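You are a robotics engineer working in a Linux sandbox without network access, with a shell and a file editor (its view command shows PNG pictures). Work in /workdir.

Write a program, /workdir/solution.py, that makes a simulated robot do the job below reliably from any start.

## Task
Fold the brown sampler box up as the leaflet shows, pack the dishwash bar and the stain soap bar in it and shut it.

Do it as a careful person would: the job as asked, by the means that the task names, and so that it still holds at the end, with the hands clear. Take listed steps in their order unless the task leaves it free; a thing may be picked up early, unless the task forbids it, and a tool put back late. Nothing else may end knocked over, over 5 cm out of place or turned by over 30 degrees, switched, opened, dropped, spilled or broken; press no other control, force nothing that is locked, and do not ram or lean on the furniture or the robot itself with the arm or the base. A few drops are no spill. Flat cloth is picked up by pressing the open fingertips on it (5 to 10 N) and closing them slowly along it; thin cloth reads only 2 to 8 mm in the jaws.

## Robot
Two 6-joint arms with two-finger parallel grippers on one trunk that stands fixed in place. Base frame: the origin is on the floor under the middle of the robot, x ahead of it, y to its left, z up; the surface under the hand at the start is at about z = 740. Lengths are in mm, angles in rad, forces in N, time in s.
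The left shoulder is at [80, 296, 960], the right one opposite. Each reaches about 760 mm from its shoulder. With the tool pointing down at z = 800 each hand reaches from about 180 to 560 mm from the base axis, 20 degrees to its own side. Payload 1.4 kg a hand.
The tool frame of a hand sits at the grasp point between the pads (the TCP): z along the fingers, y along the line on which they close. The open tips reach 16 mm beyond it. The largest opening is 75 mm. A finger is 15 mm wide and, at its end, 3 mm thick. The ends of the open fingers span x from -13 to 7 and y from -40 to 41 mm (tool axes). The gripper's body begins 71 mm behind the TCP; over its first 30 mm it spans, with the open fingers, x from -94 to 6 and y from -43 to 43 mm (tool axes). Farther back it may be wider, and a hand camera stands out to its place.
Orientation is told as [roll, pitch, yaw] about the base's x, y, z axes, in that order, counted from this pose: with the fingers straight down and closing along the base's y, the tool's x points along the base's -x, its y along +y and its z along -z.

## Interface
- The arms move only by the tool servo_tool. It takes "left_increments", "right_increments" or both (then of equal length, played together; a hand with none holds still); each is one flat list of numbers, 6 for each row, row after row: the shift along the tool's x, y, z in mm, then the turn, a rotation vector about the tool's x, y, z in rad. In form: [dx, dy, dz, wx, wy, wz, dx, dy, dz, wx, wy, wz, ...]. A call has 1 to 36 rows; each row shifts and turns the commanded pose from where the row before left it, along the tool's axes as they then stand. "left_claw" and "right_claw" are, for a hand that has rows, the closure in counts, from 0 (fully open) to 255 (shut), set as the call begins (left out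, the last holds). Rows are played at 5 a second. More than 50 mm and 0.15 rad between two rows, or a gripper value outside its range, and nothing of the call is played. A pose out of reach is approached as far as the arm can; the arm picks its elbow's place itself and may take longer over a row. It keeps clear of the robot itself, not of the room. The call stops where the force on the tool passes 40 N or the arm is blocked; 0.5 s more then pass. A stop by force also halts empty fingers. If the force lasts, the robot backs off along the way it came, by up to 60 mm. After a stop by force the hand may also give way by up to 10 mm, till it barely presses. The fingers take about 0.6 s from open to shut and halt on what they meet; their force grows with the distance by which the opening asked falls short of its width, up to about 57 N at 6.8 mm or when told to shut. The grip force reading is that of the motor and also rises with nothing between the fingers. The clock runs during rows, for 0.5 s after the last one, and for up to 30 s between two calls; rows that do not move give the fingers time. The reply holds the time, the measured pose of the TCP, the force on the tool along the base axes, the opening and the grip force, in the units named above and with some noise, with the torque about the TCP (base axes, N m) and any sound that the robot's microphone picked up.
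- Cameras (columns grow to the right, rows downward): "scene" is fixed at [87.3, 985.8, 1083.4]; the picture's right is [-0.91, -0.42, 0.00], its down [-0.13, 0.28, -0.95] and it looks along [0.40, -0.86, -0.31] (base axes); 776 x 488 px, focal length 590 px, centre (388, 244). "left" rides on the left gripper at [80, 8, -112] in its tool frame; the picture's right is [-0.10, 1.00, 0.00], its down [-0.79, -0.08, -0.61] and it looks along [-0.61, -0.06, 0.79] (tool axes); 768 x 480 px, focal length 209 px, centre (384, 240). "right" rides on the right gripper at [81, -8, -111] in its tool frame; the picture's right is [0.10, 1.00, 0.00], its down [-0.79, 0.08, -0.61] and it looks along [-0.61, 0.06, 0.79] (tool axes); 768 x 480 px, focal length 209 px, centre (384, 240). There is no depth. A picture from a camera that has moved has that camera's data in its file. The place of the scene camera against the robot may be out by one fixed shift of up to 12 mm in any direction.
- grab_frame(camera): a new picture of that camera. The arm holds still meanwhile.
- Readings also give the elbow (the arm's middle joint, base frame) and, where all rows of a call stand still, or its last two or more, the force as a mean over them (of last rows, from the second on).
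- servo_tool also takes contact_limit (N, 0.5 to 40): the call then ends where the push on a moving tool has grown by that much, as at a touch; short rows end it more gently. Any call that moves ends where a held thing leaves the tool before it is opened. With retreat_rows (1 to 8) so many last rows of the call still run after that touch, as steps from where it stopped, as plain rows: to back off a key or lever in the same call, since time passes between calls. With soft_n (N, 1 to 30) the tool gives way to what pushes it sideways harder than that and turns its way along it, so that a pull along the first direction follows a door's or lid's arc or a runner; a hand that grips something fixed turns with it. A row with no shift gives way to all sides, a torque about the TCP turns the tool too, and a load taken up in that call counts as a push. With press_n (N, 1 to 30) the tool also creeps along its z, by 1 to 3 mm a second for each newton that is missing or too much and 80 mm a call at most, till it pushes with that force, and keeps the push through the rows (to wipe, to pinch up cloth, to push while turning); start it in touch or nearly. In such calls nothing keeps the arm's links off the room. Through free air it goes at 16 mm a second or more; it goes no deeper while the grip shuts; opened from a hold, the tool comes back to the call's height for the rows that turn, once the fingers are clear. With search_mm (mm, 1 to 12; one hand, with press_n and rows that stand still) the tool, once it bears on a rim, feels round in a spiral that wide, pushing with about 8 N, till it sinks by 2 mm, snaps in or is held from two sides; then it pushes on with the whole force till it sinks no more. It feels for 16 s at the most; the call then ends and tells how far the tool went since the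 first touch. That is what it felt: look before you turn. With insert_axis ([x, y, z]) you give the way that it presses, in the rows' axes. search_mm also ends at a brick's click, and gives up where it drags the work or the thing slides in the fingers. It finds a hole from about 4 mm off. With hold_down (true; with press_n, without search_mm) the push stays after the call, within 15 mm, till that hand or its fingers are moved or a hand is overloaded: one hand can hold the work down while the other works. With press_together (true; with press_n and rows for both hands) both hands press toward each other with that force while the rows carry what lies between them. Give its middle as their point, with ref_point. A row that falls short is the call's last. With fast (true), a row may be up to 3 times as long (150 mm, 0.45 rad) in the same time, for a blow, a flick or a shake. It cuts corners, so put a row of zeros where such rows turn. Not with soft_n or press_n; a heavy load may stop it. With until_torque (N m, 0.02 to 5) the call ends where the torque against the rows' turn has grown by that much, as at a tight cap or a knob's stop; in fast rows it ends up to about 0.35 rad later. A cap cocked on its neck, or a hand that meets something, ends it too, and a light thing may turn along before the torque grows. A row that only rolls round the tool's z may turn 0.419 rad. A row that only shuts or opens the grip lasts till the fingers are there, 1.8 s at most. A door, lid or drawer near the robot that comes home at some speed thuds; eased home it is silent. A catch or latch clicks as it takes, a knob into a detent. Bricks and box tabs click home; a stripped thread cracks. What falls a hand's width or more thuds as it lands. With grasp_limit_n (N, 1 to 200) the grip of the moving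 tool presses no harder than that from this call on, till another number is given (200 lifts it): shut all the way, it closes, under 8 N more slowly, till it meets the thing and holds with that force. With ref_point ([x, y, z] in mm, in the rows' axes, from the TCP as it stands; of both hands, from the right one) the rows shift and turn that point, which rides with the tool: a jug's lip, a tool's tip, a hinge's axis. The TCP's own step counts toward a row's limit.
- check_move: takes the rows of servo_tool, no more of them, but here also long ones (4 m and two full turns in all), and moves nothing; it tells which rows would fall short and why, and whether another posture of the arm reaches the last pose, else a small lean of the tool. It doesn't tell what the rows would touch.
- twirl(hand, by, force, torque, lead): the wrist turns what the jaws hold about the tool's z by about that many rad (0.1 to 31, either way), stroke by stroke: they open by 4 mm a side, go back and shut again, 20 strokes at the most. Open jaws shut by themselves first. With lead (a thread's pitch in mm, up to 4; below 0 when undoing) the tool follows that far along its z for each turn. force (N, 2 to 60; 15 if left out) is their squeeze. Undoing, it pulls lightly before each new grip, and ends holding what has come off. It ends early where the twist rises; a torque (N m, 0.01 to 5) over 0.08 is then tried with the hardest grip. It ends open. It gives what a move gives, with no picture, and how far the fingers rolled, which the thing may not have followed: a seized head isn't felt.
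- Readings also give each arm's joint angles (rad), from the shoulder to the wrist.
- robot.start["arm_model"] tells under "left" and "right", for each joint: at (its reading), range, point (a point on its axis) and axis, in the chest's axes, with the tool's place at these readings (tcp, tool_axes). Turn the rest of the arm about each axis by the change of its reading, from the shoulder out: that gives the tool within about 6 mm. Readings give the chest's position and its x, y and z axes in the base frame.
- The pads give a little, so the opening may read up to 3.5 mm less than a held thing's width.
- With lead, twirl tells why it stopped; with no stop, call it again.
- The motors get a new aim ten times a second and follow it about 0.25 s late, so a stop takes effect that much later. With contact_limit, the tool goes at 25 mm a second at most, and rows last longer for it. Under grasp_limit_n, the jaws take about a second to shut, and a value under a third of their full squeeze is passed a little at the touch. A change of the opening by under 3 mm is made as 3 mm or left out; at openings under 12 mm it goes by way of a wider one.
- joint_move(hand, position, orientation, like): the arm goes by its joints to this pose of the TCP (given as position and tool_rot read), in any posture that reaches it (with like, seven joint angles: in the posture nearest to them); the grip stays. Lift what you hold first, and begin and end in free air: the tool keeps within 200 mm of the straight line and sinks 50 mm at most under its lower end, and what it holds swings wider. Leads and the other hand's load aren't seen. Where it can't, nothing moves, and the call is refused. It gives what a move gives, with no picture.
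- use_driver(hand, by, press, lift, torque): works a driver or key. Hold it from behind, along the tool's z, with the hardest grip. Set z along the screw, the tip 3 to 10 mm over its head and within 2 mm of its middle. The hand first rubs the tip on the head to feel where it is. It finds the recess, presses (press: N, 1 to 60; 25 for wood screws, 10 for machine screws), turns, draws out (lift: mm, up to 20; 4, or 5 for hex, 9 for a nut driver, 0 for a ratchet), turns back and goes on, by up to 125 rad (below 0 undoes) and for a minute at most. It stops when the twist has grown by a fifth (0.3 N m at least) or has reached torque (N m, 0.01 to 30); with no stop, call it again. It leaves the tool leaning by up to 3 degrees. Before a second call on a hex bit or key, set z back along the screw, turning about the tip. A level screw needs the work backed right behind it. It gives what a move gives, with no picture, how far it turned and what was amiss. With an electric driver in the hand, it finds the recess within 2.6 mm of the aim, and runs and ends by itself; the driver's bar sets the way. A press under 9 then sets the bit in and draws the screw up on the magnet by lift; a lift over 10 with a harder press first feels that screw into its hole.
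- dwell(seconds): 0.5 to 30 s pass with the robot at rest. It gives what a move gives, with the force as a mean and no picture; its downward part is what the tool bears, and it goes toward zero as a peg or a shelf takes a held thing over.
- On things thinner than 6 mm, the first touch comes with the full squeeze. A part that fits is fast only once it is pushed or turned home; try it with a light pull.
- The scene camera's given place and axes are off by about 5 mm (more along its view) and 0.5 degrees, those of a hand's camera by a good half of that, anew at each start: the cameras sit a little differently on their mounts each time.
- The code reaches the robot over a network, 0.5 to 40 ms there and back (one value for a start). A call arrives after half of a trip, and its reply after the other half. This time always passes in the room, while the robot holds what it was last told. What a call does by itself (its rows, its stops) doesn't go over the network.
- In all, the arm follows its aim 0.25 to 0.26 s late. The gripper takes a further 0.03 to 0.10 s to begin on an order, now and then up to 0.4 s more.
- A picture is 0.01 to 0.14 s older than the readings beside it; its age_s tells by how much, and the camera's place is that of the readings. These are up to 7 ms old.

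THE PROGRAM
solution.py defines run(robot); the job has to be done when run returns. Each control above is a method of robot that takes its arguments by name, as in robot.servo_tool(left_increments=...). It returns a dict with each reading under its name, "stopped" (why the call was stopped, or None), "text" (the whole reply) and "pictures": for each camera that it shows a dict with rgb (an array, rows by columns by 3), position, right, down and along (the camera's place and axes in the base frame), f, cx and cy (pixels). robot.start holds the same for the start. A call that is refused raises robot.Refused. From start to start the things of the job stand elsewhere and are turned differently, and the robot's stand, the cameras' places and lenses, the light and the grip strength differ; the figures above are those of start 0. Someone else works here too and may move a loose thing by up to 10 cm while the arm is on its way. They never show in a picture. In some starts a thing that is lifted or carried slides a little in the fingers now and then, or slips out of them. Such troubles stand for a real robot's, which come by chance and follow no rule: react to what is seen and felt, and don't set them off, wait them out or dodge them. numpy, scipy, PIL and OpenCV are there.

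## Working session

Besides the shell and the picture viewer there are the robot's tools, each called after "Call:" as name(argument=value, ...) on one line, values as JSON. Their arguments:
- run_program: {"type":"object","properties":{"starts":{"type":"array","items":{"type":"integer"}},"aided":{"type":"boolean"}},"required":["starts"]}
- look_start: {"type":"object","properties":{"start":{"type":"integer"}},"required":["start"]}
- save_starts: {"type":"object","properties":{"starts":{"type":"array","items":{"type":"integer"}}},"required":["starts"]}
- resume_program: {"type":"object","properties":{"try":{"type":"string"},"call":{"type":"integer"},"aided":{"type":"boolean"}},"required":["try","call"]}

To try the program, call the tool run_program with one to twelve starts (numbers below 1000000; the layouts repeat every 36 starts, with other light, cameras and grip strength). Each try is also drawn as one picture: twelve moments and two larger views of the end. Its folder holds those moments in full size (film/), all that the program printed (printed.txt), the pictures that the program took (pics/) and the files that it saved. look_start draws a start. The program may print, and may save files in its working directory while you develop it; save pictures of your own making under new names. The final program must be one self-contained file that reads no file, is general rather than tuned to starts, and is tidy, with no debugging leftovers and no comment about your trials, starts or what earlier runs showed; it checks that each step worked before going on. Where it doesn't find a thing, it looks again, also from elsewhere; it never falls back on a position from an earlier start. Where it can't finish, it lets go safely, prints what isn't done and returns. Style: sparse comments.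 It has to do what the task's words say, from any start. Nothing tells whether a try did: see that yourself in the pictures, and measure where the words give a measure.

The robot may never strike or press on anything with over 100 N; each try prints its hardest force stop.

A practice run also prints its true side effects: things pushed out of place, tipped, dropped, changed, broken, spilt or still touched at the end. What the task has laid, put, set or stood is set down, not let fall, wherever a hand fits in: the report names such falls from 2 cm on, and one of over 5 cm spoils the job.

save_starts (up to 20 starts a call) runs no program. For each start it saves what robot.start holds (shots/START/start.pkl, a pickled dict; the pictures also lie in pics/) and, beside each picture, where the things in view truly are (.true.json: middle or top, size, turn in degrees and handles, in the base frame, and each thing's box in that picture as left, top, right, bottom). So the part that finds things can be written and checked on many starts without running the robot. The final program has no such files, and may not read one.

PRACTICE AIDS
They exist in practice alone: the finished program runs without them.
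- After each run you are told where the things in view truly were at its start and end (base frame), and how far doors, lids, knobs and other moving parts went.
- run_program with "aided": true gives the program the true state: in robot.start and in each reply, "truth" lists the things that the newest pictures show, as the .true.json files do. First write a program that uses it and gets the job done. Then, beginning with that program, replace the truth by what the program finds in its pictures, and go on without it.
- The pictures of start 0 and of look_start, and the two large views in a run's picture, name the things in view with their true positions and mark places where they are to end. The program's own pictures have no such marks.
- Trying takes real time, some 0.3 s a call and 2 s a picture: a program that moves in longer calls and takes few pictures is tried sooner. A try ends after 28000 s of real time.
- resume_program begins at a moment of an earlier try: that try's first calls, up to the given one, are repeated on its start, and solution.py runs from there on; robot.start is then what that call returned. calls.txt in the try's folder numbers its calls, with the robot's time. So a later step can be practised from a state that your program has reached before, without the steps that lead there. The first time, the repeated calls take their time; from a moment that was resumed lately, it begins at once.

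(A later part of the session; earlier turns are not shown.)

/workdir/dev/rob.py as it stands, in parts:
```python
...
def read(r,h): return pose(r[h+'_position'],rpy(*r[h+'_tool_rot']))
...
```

Call:
run_program(starts=[252,255,258,264,267])

```text
start 252: the program ran to its end; ended at 1083 s after 734 calls; force stops 0; side effects: none; picture: runs/090_start252/film.png
truly, at the start (base frame, mm): brown sampler box middle [488.0, 236.0, 741.0], turned 18.0 degrees; dishwash bar middle [364.0, -214.0, 749.0], turned -69.0 degrees; brown sampler box inside top [488.0, 238.0, 743.0], turned 18.0 degrees; stain soap bar middle [553.0, -215.0, 749.0], turned 106.0 degrees; brown sampler box left lid wing middle [322.0, 414.0, 741.0], turned to 0.0 degrees (shut 90.0, open 0.0); brown sampler box lid flap middle [392.0, 539.0, 741.0], turned to 0.0 degrees (shut 90.0, open 0.0); brown sampler box lid middle [422.0, 443.0, 741.0], turned to 0.0 degrees (shut 90.0, open 0.0); brown sampler box left back ear middle [345.0, 304.0, 741.0], turned to 0.0 degrees (shut 90.0, open 0.0); brown sampler box back wall middle [454.0, 342.0, 741.0], turned to -0.0 degrees (shut 90.0, open 0.0); brown sampler box right lid wing middle [521.0, 478.0, 741.0], turned to 0.0 degrees (shut 90.0, open 0.0); brown sampler box left side middle [378.0, 201.0, 741.0], turned to -0.0 degrees (shut 90.0, open 0.0); brown sampler box right back ear middle [565.0, 374.0, 741.0], turned to 0.0 degrees (shut 90.0, open 0.0)
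truly, at the end (base frame, mm): brown sampler box middle [359.0, 40.0, 741.0], turned 2.0 degrees; dishwash bar middle [391.0, 36.0, 752.0], turned 91.0 degrees; brown sampler box inside top [359.0, 41.0, 743.0], turned 2.0 degrees; stain soap bar middle [324.0, 37.0, 752.0], turned -88.0 degrees; brown sampler box wall top middle [362.0, -39.0, 800.0], turned to 88.8 degrees (shut 90.0, open 0.0); brown sampler box front wall middle [362.0, -42.0, 771.0], turned to 89.5 degrees (shut 90.0, open 0.0); brown sampler box inner wall middle [362.0, -35.0, 771.0], turned to 90.5 degrees (shut 90.0, open 0.0); brown sampler box lid flap middle [362.0, -30.0, 774.0], turned to 87.2 degrees (shut 90.0, open 0.0); brown sampler box left back ear middle [299.0, 116.0, 771.0], turned to 89.6 degrees (shut 90.0, open 0.0); brown sampler box back wall middle [356.0, 122.0, 771.0], turned to 87.9 degrees (shut 90.0, open 0.0); brown sampler box right back ear middle [414.0, 120.0, 771.0], turned to 89.5 degrees (shut 90.0, open 0.0); brown sampler box left side middle [273.0, 36.0, 771.0], turned to 89.5 degrees (shut 90.0, open 0.0); brown sampler box left lid wing middle [279.0, 41.0, 776.0], turned to 94.0 degrees (shut 90.0, open 0.0); brown sampler box lid middle [359.0, 47.0, 799.0], turned to 92.6 degrees (shut 90.0, open 0.0); brown sampler box right lid wing middle [439.0, 47.0, 776.0], turned to 96.3 degrees (shut 90.0, open 0.0); brown sampler box right side middle [446.0, 43.0, 771.0], turned to 89.5 degrees (shut 90.0, open 0.0)
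truly, parts that move: brown sampler box left lid wing turns from 90 (shut) to 0 (open) degrees: 0 at the start, 0 to 159.8 on the way, 94 at the end; brown sampler box lid flap turns from 90 (shut) to 0 (open) degrees: 0 at the start, 0 to 136.7 on the way, 87.2 at the end; brown sampler box lid turns from 90 (shut) to 0 (open) degrees: 0 at the start, -2.2 to 93.1 on the way, 92.6 at the end; brown sampler box left back ear turns from 90 (shut) to 0 (open) degrees: 0 at the start, -26.2 to 172.1 on the way, 89.6 at the end; brown sampler box back wall turns from 90 (shut) to 0 (open) degrees: -0 at the start, -2.3 to 90.4 on the way, 87.9 at the end; brown sampler box right lid wing turns from 90 (shut) to 0 (open) degrees: 0 at the start, 0 to 164.2 on the way, 96.3 at the end; brown sampler box left side turns from 90 (shut) to 0 (open) degrees: -0 at the start, -0 to 147.2 on the way, 89.5 at the end; brown sampler box right back ear turns from 90 (shut) to 0 (open) degrees: 0 at the start, -24.9 to 172.1 on the way, 89.5 at the end
The box is folded, packed and shut.

start 255: the program ran to its end; ended at 1071 s after 724 calls; force stops 0; side effects: none; picture: runs/090_start255/film.png
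truly, at the start (base frame, mm): brown sampler box middle [387.0, 181.0, 741.0], turned 22.0 degrees; dishwash bar middle [340.0, -274.0, 749.0], turned 78.0 degrees; brown sampler box inside top [387.0, 182.0, 743.0], turned 22.0 degrees; stain soap bar middle [467.0, -261.0, 749.0], turned -20.0 degrees; brown sampler box lid flap middle [269.0, 475.0, 741.0], turned to 0.0 degrees (shut 90.0, open 0.0); brown sampler box lid middle [307.0, 381.0, 741.0], turned to -0.0 degrees (shut 90.0, open 0.0); brown sampler box left lid wing middle [209.0, 346.0, 741.0], turned to 0.0 degrees (shut 90.0, open 0.0); brown sampler box right lid wing middle [403.0, 423.0, 741.0], turned to 0.0 degrees (shut 90.0, open 0.0); brown sampler box back wall middle [346.0, 284.0, 741.0], turned to -0.0 degrees (shut 90.0, open 0.0); brown sampler box left back ear middle [240.0, 238.0, 741.0], turned to 0.0 degrees (shut 90.0, open 0.0); brown sampler box right back ear middle [454.0, 324.0, 741.0], turned to 0.0 degrees (shut 90.0, open 0.0); trial disinfectant bottle middle [510.0, -805.0, 806.0], turned 40.0 degrees; brown sampler box left side middle [280.0, 138.0, 741.0], turned to -0.0 degrees (shut 90.0, open 0.0); brown sampler box right side middle [495.0, 224.0, 741.0], turned to -0.0 degrees (shut 90.0, open 0.0); trial toilet cleaner bottle middle [595.0, -794.0, 815.0], turned -70.0 degrees
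truly, at the end (base frame, mm): brown sampler box middle [363.0, 44.0, 741.0], turned 2.0 degrees; dishwash bar middle [395.0, 47.0, 752.0], turned 92.0 degrees; brown sampler box inside top [363.0, 46.0, 743.0], turned 2.0 degrees; stain soap bar middle [328.0, 41.0, 752.0], turned 92.0 degrees; brown sampler box wall top middle [366.0, -34.0, 800.0], turned to 89.5 degrees (shut 90.0, open 0.0); brown sampler box front wall middle [367.0, -37.0, 771.0], turned to 89.5 degrees (shut 90.0, open 0.0); brown sampler box inner wall middle [366.0, -30.0, 771.0], turned to 89.8 degrees (shut 90.0, open 0.0); brown sampler box lid flap middle [366.0, -26.0, 774.0], turned to 87.3 degrees (shut 90.0, open 0.0); brown sampler box left back ear middle [303.0, 120.0, 771.0], turned to 89.5 degrees (shut 90.0, open 0.0); brown sampler box back wall middle [360.0, 127.0, 771.0], turned to 87.9 degrees (shut 90.0, open 0.0); brown sampler box right back ear middle [418.0, 125.0, 771.0], turned to 89.5 degrees (shut 90.0, open 0.0); brown sampler box left side middle [277.0, 41.0, 771.0], turned to 89.4 degrees (shut 90.0, open 0.0); brown sampler box left lid wing middle [283.0, 45.0, 777.0], turned to 93.7 degrees (shut 90.0, open 0.0); brown sampler box lid middle [363.0, 51.0, 799.0], turned to 92.5 degrees (shut 90.0, open 0.0); brown sampler box right lid wing middle [443.0, 51.0, 777.0], turned to 95.4 degrees (shut 90.0, open 0.0); brown sampler box right side middle [450.0, 48.0, 771.0], turned to 89.4 degrees (shut 90.0, open 0.0)
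truly, parts that move: brown sampler box lid flap turns from 90 (shut) to 0 (open) degrees: 0 at the start, 0 to 136.8 on the way, 87.3 at the end; brown sampler box lid turns from 90 (shut) to 0 (open) degrees: -0 at the start, -2.6 to 92.6 on the way, 92.5 at the end; brown sampler box left lid wing turns from 90 (shut) to 0 (open) degrees: 0 at the start, 0 to 159.6 on the way, 93.7 at the end; brown sampler box right lid wing turns from 90 (shut) to 0 (open) degrees: 0 at the start, 0 to 162.7 on the way, 95.4 at the end; brown sampler box back wall turns from 90 (shut) to 0 (open) degrees: -0 at the start, -2.3 to 90.4 on the way, 87.9 at the end; brown sampler box left back ear turns from 90 (shut) to 0 (open) degrees: 0 at the start, -25.5 to 172.1 on the way, 89.5 at the end; brown sampler box right back ear turns from 90 (shut) to 0 (open) degrees: 0 at the start, -25.3 to 172.1 on the way, 89.5 at the end; brown sampler box left side turns from 90 (shut) to 0 (open) degrees: -0 at the start, -0 to 147 on the way, 89.4 at the end
The box is folded, packed and shut.

start 258: the program ran to its end; ended at 1189 s after 812 calls; force stops 0; side effects: none; picture: runs/090_start258/film.png
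truly, at the start (base frame, mm): brown sampler box middle [468.0, 211.0, 741.0], turned -5.0 degrees; dishwash bar middle [466.0, -197.0, 749.0], turned -20.0 degrees; brown sampler box inside top [468.0, 212.0, 743.0], turned -5.0 degrees; stain soap bar middle [594.0, -228.0, 749.0], turned 8.0 degrees; brown sampler box left lid wing middle [384.0, 439.0, 741.0], turned to 0.0 degrees (shut 90.0, open 0.0); brown sampler box lid flap middle [497.0, 526.0, 741.0], turned to 0.0 degrees (shut 90.0, open 0.0); brown sampler box lid middle [488.0, 426.0, 741.0], turned to 0.0 degrees (shut 90.0, open 0.0); brown sampler box left back ear middle [363.0, 329.0, 741.0], turned to 0.0 degrees (shut 90.0, open 0.0); brown sampler box back wall middle [478.0, 321.0, 741.0], turned to -0.0 degrees (shut 90.0, open 0.0); brown sampler box right lid wing middle [592.0, 420.0, 741.0], turned to 0.0 degrees (shut 90.0, open 0.0); brown sampler box left side middle [353.0, 221.0, 741.0], turned to -0.0 degrees (shut 90.0, open 0.0); brown sampler box right back ear middle [593.0, 307.0, 741.0], turned to 0.0 degrees (shut 90.0, open 0.0); trial disinfectant bottle middle [610.0, -755.0, 806.0], turned 40.0 degrees
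truly, at the end (base frame, mm): brown sampler box middle [404.0, 0.0, 741.0], turned -1.0 degrees; dishwash bar middle [436.0, 3.0, 752.0], turned 90.0 degrees; brown sampler box inside top [404.0, 1.0, 743.0], turned -1.0 degrees; stain soap bar middle [368.0, -7.0, 752.0], turned 90.0 degrees; brown sampler box left front ear middle [346.0, -78.0, 771.0], turned to 89.6 degrees (shut 90.0, open 0.0); brown sampler box wall top middle [403.0, -79.0, 800.0], turned to 89.4 degrees (shut 90.0, open 0.0); brown sampler box front wall middle [403.0, -82.0, 771.0], turned to 89.5 degrees (shut 90.0, open 0.0); brown sampler box inner wall middle [403.0, -75.0, 771.0], turned to 89.9 degrees (shut 90.0, open 0.0); brown sampler box lid flap middle [403.0, -71.0, 773.0], turned to 87.0 degrees (shut 90.0, open 0.0); brown sampler box left side middle [317.0, 1.0, 771.0], turned to 89.6 degrees (shut 90.0, open 0.0); brown sampler box left lid wing middle [323.0, 4.0, 776.0], turned to 92.4 degrees (shut 90.0, open 0.0); brown sampler box left back ear middle [347.0, 79.0, 771.0], turned to 90.0 degrees (shut 90.0, open 0.0); brown sampler box lid middle [404.0, 7.0, 798.0], turned to 92.9 degrees (shut 90.0, open 0.0); brown sampler box back wall middle [405.0, 82.0, 771.0], turned to 87.9 degrees (shut 90.0, open 0.0); brown sampler box right back ear middle [462.0, 77.0, 771.0], turned to 89.7 degrees (shut 90.0, open 0.0); brown sampler box right lid wing middle [484.0, 3.0, 776.0], turned to 95.6 degrees (shut 90.0, open 0.0)
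truly, parts that move: brown sampler box left lid wing turns from 90 (shut) to 0 (open) degrees: 0 at the start, 0 to 157.6 on the way, 92.4 at the end; brown sampler box lid flap turns from 90 (shut) to 0 (open) degrees: 0 at the start, 0 to 136.7 on the way, 87 at the end; brown sampler box lid turns from 90 (shut) to 0 (open) degrees: 0 at the start, -2.6 to 93.4 on the way, 92.9 at the end; brown sampler box left back ear turns from 90 (shut) to 0 (open) degrees: 0 at the start, -14.9 to 172.1 on the way, 90 at the end; brown sampler box back wall turns from 90 (shut) to 0 (open) degrees: -0 at the start, -2.3 to 90.4 on the way, 87.9 at the end; brown sampler box right lid wing turns from 90 (shut) to 0 (open) degrees: 0 at the start, 0 to 163.1 on the way, 95.6 at the end; brown sampler box left side turns from 90 (shut) to 0 (open) degrees: -0 at the start, -0 to 143.3 on the way, 89.6 at the end; brown sampler box right back ear turns from 90 (shut) to 0 (open) degrees: 0 at the start, -24.6 to 172.1 on the way, 89.7 at the end
The box is folded, packed and shut.

start 264: the program ran to its end; ended at 1101 s after 749 calls; force stops 3, the hardest at 41 N; side effects: none; picture: runs/090_start264/film.png
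truly, at the start (base frame, mm): brown sampler box middle [475.0, 403.0, 741.0], turned -12.0 degrees; dishwash bar middle [358.0, -131.0, 749.0], turned 162.0 degrees; brown sampler box inside top [475.0, 404.0, 743.0], turned -12.0 degrees; stain soap bar middle [535.0, -122.0, 749.0], turned 120.0 degrees; brown sampler box left front ear middle [339.0, 321.0, 741.0], turned to -0.0 degrees (shut 90.0, open 0.0); brown sampler box inner wall middle [438.0, 231.0, 741.0], turned to 0.0 degrees (shut 90.0, open 0.0); brown sampler box wall top middle [445.0, 263.0, 741.0], turned to -0.0 degrees (shut 90.0, open 0.0); brown sampler box front wall middle [452.0, 294.0, 741.0], turned to -0.0 degrees (shut 90.0, open 0.0); brown sampler box left side middle [361.0, 427.0, 741.0], turned to -0.0 degrees (shut 90.0, open 0.0); brown sampler box right front ear middle [565.0, 273.0, 741.0], turned to -0.0 degrees (shut 90.0, open 0.0); brown sampler box left back ear middle [384.0, 532.0, 741.0], turned to 0.0 degrees (shut 90.0, open 0.0); brown sampler box right side middle [588.0, 379.0, 741.0], turned to -0.0 degrees (shut 90.0, open 0.0); brown sampler box back wall middle [498.0, 511.0, 741.0], turned to -0.0 degrees (shut 90.0, open 0.0); trial disinfectant bottle middle [560.0, -705.0, 806.0], turned 40.0 degrees
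truly, at the end (base frame, mm): brown sampler box middle [364.0, 33.0, 741.0], turned 0.0 degrees; dishwash bar middle [396.0, 30.0, 752.0], turned -88.0 degrees; brown sampler box inside top [364.0, 35.0, 743.0], turned 0.0 degrees; stain soap bar middle [328.0, 34.0, 752.0], turned -91.0 degrees; brown sampler box wall top middle [365.0, -45.0, 800.0], turned to 88.8 degrees (shut 90.0, open 0.0); brown sampler box front wall middle [365.0, -49.0, 771.0], turned to 89.5 degrees (shut 90.0, open 0.0); brown sampler box inner wall middle [365.0, -41.0, 771.0], turned to 90.5 degrees (shut 90.0, open 0.0); brown sampler box lid flap middle [365.0, -37.0, 773.0], turned to 87.1 degrees (shut 90.0, open 0.0); brown sampler box left back ear middle [307.0, 111.0, 771.0], turned to 89.9 degrees (shut 90.0, open 0.0); brown sampler box back wall middle [364.0, 116.0, 771.0], turned to 87.9 degrees (shut 90.0, open 0.0); brown sampler box right back ear middle [421.0, 112.0, 771.0], turned to 89.5 degrees (shut 90.0, open 0.0); brown sampler box left side middle [278.0, 33.0, 771.0], turned to 89.5 degrees (shut 90.0, open 0.0); brown sampler box lid middle [364.0, 40.0, 799.0], turned to 92.8 degrees (shut 90.0, open 0.0); brown sampler box left lid wing middle [282.0, 37.0, 776.0], turned to 90.3 degrees (shut 90.0, open 0.0); brown sampler box right lid wing middle [444.0, 38.0, 776.0], turned to 95.2 degrees (shut 90.0, open 0.0); brown sampler box right side middle [451.0, 34.0, 771.0], turned to 89.5 degrees (shut 90.0, open 0.0)
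truly, parts that move: brown sampler box left front ear turns from 90 (shut) to 0 (open) degrees: -0 at the start, -24.6 to 172.1 on the way, 89.6 at the end; brown sampler box inner wall turns from 90 (shut) to 0 (open) degrees: 0 at the start, -0.1 to 130.9 on the way, 90.5 at the end; brown sampler box wall top turns from 90 (shut) to 0 (open) degrees: -0 at the start, -1.5 to 91.3 on the way, 88.8 at the end; brown sampler box front wall turns from 90 (shut) to 0 (open) degrees: -0 at the start, -0.2 to 90.5 on the way, 89.5 at the end; brown sampler box left side turns from 90 (shut) to 0 (open) degrees: -0 at the start, -0 to 146.7 on the way, 89.5 at the end; brown sampler box right front ear turns from 90 (shut) to 0 (open) degrees: -0 at the start, -26.4 to 172.1 on the way, 89.6 at the end; brown sampler box left back ear turns from 90 (shut) to 0 (open) degrees: 0 at the start, -24.9 to 172.1 on the way, 89.9 at the end; brown sampler box right side turns from 90 (shut) to 0 (open) degrees: -0 at the start, -0 to 147.3 on the way, 89.5 at the end
The box is folded, packed and shut.

start 267: the program ran to its end; ended at 1208 s after 823 calls; force stops 0; side effects: none; picture: runs/090_start267/film.png
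truly, at the start (base frame, mm): brown sampler box middle [358.0, 248.0, 741.0], turned -20.0 degrees; dishwash bar middle [321.0, -289.0, 749.0], turned -87.0 degrees; brown sampler box inside top [358.0, 249.0, 743.0], turned -20.0 degrees; stain soap bar middle [417.0, -263.0, 749.0], turned 0.0 degrees; brown sampler box wall top middle [308.0, 114.0, 741.0], turned to -0.0 degrees (shut 90.0, open 0.0); brown sampler box inner wall middle [296.0, 84.0, 741.0], turned to 0.0 degrees (shut 90.0, open 0.0); brown sampler box front wall middle [319.0, 144.0, 741.0], turned to -0.0 degrees (shut 90.0, open 0.0); brown sampler box right front ear middle [428.0, 106.0, 741.0], turned to -0.0 degrees (shut 90.0, open 0.0); brown sampler box left front ear middle [212.0, 187.0, 741.0], turned to -0.0 degrees (shut 90.0, open 0.0); brown sampler box right side middle [466.0, 207.0, 741.0], turned to -0.0 degrees (shut 90.0, open 0.0); brown sampler box left side middle [249.0, 288.0, 741.0], turned to -0.0 degrees (shut 90.0, open 0.0); brown sampler box back wall middle [396.0, 351.0, 741.0], turned to -0.0 degrees (shut 90.0, open 0.0); brown sampler box right back ear middle [503.0, 308.0, 741.0], turned to 0.0 degrees (shut 90.0, open 0.0); brown sampler box left back ear middle [287.0, 389.0, 741.0], turned to 0.0 degrees (shut 90.0, open 0.0); box leaflet middle [713.0, 158.0, 873.0], turned -93.0 degrees; brown sampler box lid middle [433.0, 450.0, 741.0], turned to 0.0 degrees (shut 90.0, open 0.0)
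truly, at the end (base frame, mm): brown sampler box middle [351.0, 46.0, 741.0], turned 2.0 degrees; dishwash bar middle [384.0, 46.0, 752.0], turned -87.0 degrees; brown sampler box inside top [351.0, 47.0, 743.0], turned 2.0 degrees; stain soap bar middle [316.0, 40.0, 752.0], turned 91.0 degrees; brown sampler box wall top middle [353.0, -33.0, 800.0], turned to 87.1 degrees (shut 90.0, open 0.0); brown sampler box left front ear middle [296.0, -34.0, 771.0], turned to 89.6 degrees (shut 90.0, open 0.0); brown sampler box front wall middle [353.0, -36.0, 771.0], turned to 89.5 degrees (shut 90.0, open 0.0); brown sampler box inner wall middle [353.0, -29.0, 771.0], turned to 92.1 degrees (shut 90.0, open 0.0); brown sampler box lid flap middle [353.0, -24.0, 776.0], turned to 88.0 degrees (shut 90.0, open 0.0); brown sampler box left back ear middle [291.0, 123.0, 771.0], turned to 89.5 degrees (shut 90.0, open 0.0); brown sampler box back wall middle [349.0, 128.0, 771.0], turned to 87.8 degrees (shut 90.0, open 0.0); brown sampler box right back ear middle [406.0, 126.0, 771.0], turned to 89.5 degrees (shut 90.0, open 0.0); brown sampler box left side middle [264.0, 43.0, 771.0], turned to 89.3 degrees (shut 90.0, open 0.0); brown sampler box left lid wing middle [271.0, 47.0, 778.0], turned to 95.1 degrees (shut 90.0, open 0.0); brown sampler box lid middle [351.0, 53.0, 800.0], turned to 91.8 degrees (shut 90.0, open 0.0); brown sampler box right lid wing middle [431.0, 52.0, 778.0], turned to 95.2 degrees (shut 90.0, open 0.0)
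truly, parts that move: brown sampler box wall top turns from 90 (shut) to 0 (open) degrees: -0 at the start, -1.5 to 88.9 on the way, 87.1 at the end; brown sampler box inner wall turns from 90 (shut) to 0 (open) degrees: 0 at the start, -0.1 to 130.1 on the way, 92.1 at the end; brown sampler box front wall turns from 90 (shut) to 0 (open) degrees: -0 at the start, -0.8 to 90.5 on the way, 89.5 at the end; brown sampler box right front ear turns from 90 (shut) to 0 (open) degrees: -0 at the start, -24.4 to 172.1 on the way, 89.6 at the end; brown sampler box left front ear turns from 90 (shut) to 0 (open) degrees: -0 at the start, -24.2 to 172.1 on the way, 89.6 at the end; brown sampler box right side turns from 90 (shut) to 0 (open) degrees: -0 at the start, -0 to 146.7 on the way, 89.3 at the end; brown sampler box left side turns from 90 (shut) to 0 (open) degrees: -0 at the start, -0 to 146.6 on the way, 89.3 at the end; brown sampler box back wall turns from 90 (shut) to 0 (open) degrees: -0 at the start, -2.3 to 90.5 on the way, 87.8 at the end
The box is folded, packed and shut.
```

```bash
cd /workdir && cmp solution.py dev/final_089.py && echo SAME && wc -l solution.py && python3 -c "import ast;ast.parse(open('solution.py').read());print('ok')" && grep -nE "truth|open\(|pickle|imwrite|np\.save|\.save\(" solution.py; ls runs | tail -15
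```

```text
SAME
1689 solution.py
ok
087_start280
088_start273
089_start273
089_start281
089_start282
089_start283
089_start284
089_start285
089_start286
089_start287
090_start252
090_start255
090_start258
090_start264
090_start267
```

```bash
cd /workdir && grep -nE "#" solution.py | head -80; echo; grep -niE "start [0-9]|trial|earlier run|debug|tries|practice" solution.py
```

```text
27:# ---------------------------------------------------------------- geometry
121:# ---------------------------------------------------------------- the blank
139:# name: parent, point on the hinge, way out from the hinge, outline
209:# ---------------------------------------------------------------- the arms
213:# joint zeros, camera mount, shoulder mount
443:# ---------------------------------------------------------------- seeing
743:# ---------------------------------------------------------------- the job
745:# fingertip x, y and height, roll, and tilts about x and y
1075:# ---------------------------------------------------------------- folding
1109:    # ---- flaps in general
1236:    # ---- leaflet step 2
1279:    # ---- leaflet step 3
1354:    # ---- leaflet steps 4 and 5
1444:    # ---- leaflet steps 6 and 7
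1561:    # ---- packing and leaflet step 8

402:    def play(self, paths, tries=4, **extra):
424:            done = int(short[1]) if tries else n
434:                       for arm, path in paths.items()}, tries - bool(short))
1664:        for tries_left in range(5, -1, -1):
1668:                if not tries_left:
```

View /workdir/runs/090_start264/film.png

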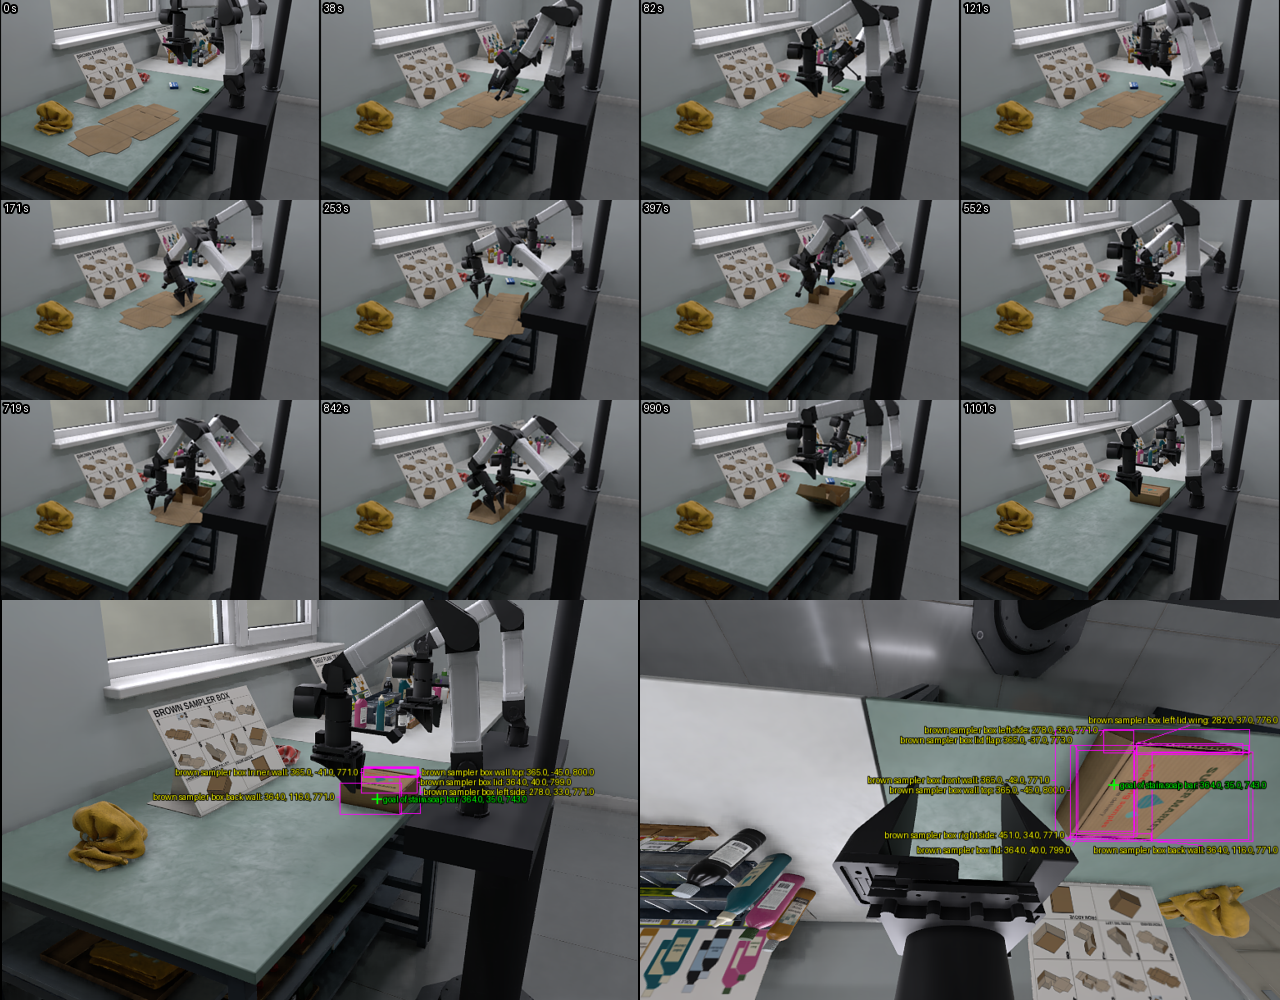

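```bash
cd /workdir && ls runs/090_start264; for d in runs/089_* runs/090_*; do echo "== $d"; tail -n 6 $d/printed.txt; done; sed -n 1640,1689p solution.py
```

```text
calls.txt
film
film.png
pics
printed.txt
solution.py
== runs/089_start273
The box is folded, packed and shut.
== runs/089_start281
The box is folded, packed and shut.
== runs/089_start282
The box is folded, packed and shut.
== runs/089_start283
The box is folded, packed and shut.
== runs/089_start284
The box is folded, packed and shut.
== runs/089_start285
The box is folded, packed and shut.
== runs/089_start286
The box is folded, packed and shut.
== runs/089_start287
The box is folded, packed and shut.
== runs/090_start252
The box is folded, packed and shut.
== runs/090_start255
The box is folded, packed and shut.
== runs/090_start258
The box is folded, packed and shut.
== runs/090_start264
The box is folded, packed and shut.
== runs/090_start267
The box is folded, packed and shut.
            left.move(B @ behind_lid(91, 66, 110))
            left.settle()
            right.move(stop(-62, 88), off=right.off, step=10)
            right.settle()
            self.rig.play({left: left.plan(B @ behind_lid(91, 75, 110), n=4, off=left.off),
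                           right: right.plan(stop(-66, 74), n=4, off=right.off)})
            right.move([stop(-100, 80), stop(-130, 140)])
            for lid in (82, 86, 90):
                left.move(B @ behind_lid(90, lid, 110), push=-6 * Z, hold=1)
            left.rise(90)
            self.park(left)
            self.rig.dwell(4)
        raise Failed('the lid does not stay shut')

    def let_go(self):
        for arm in (self.left, self.right):
            with suppress(Failed):
                arm.rise(100, min(75, arm.width + 25))
        for arm in (self.left, self.right):
            with suppress(Failed):
                self.park(arm)

    def attempt(self, step):
        """Every step skips what is already done, so after a mishap it can be begun again."""
        for tries_left in range(5, -1, -1):
            try:
                return step()
            except Failed:
                if not tries_left:
                    raise
                self.let_go()

    def steps(self):
        return [(self.prepare, 'finding the blank'), (self.tidy_bars, 'finding the bars'),
                (self.fold_sides, 'the sides'), (self.fold_ears, 'the ears'),
                (self.fold_front, 'the front wall'), (self.fold_lid, 'the back wall, wings and flap'),
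                (self.pack, 'packing the bars'), (self.shut, 'shutting the lid')]


def run(robot):
    job = Job(robot)
    steps = job.steps()
    try:
        while steps:
            job.attempt(steps[0][0])
            steps.pop(0)
        print('The box is folded, packed and shut.')
    except (Failed, robot.Refused) as trouble:
        print(f'Stopped, as {trouble}. Not done: ' + ', '.join(name for _, name in steps) + '.')
    job.let_go()
```

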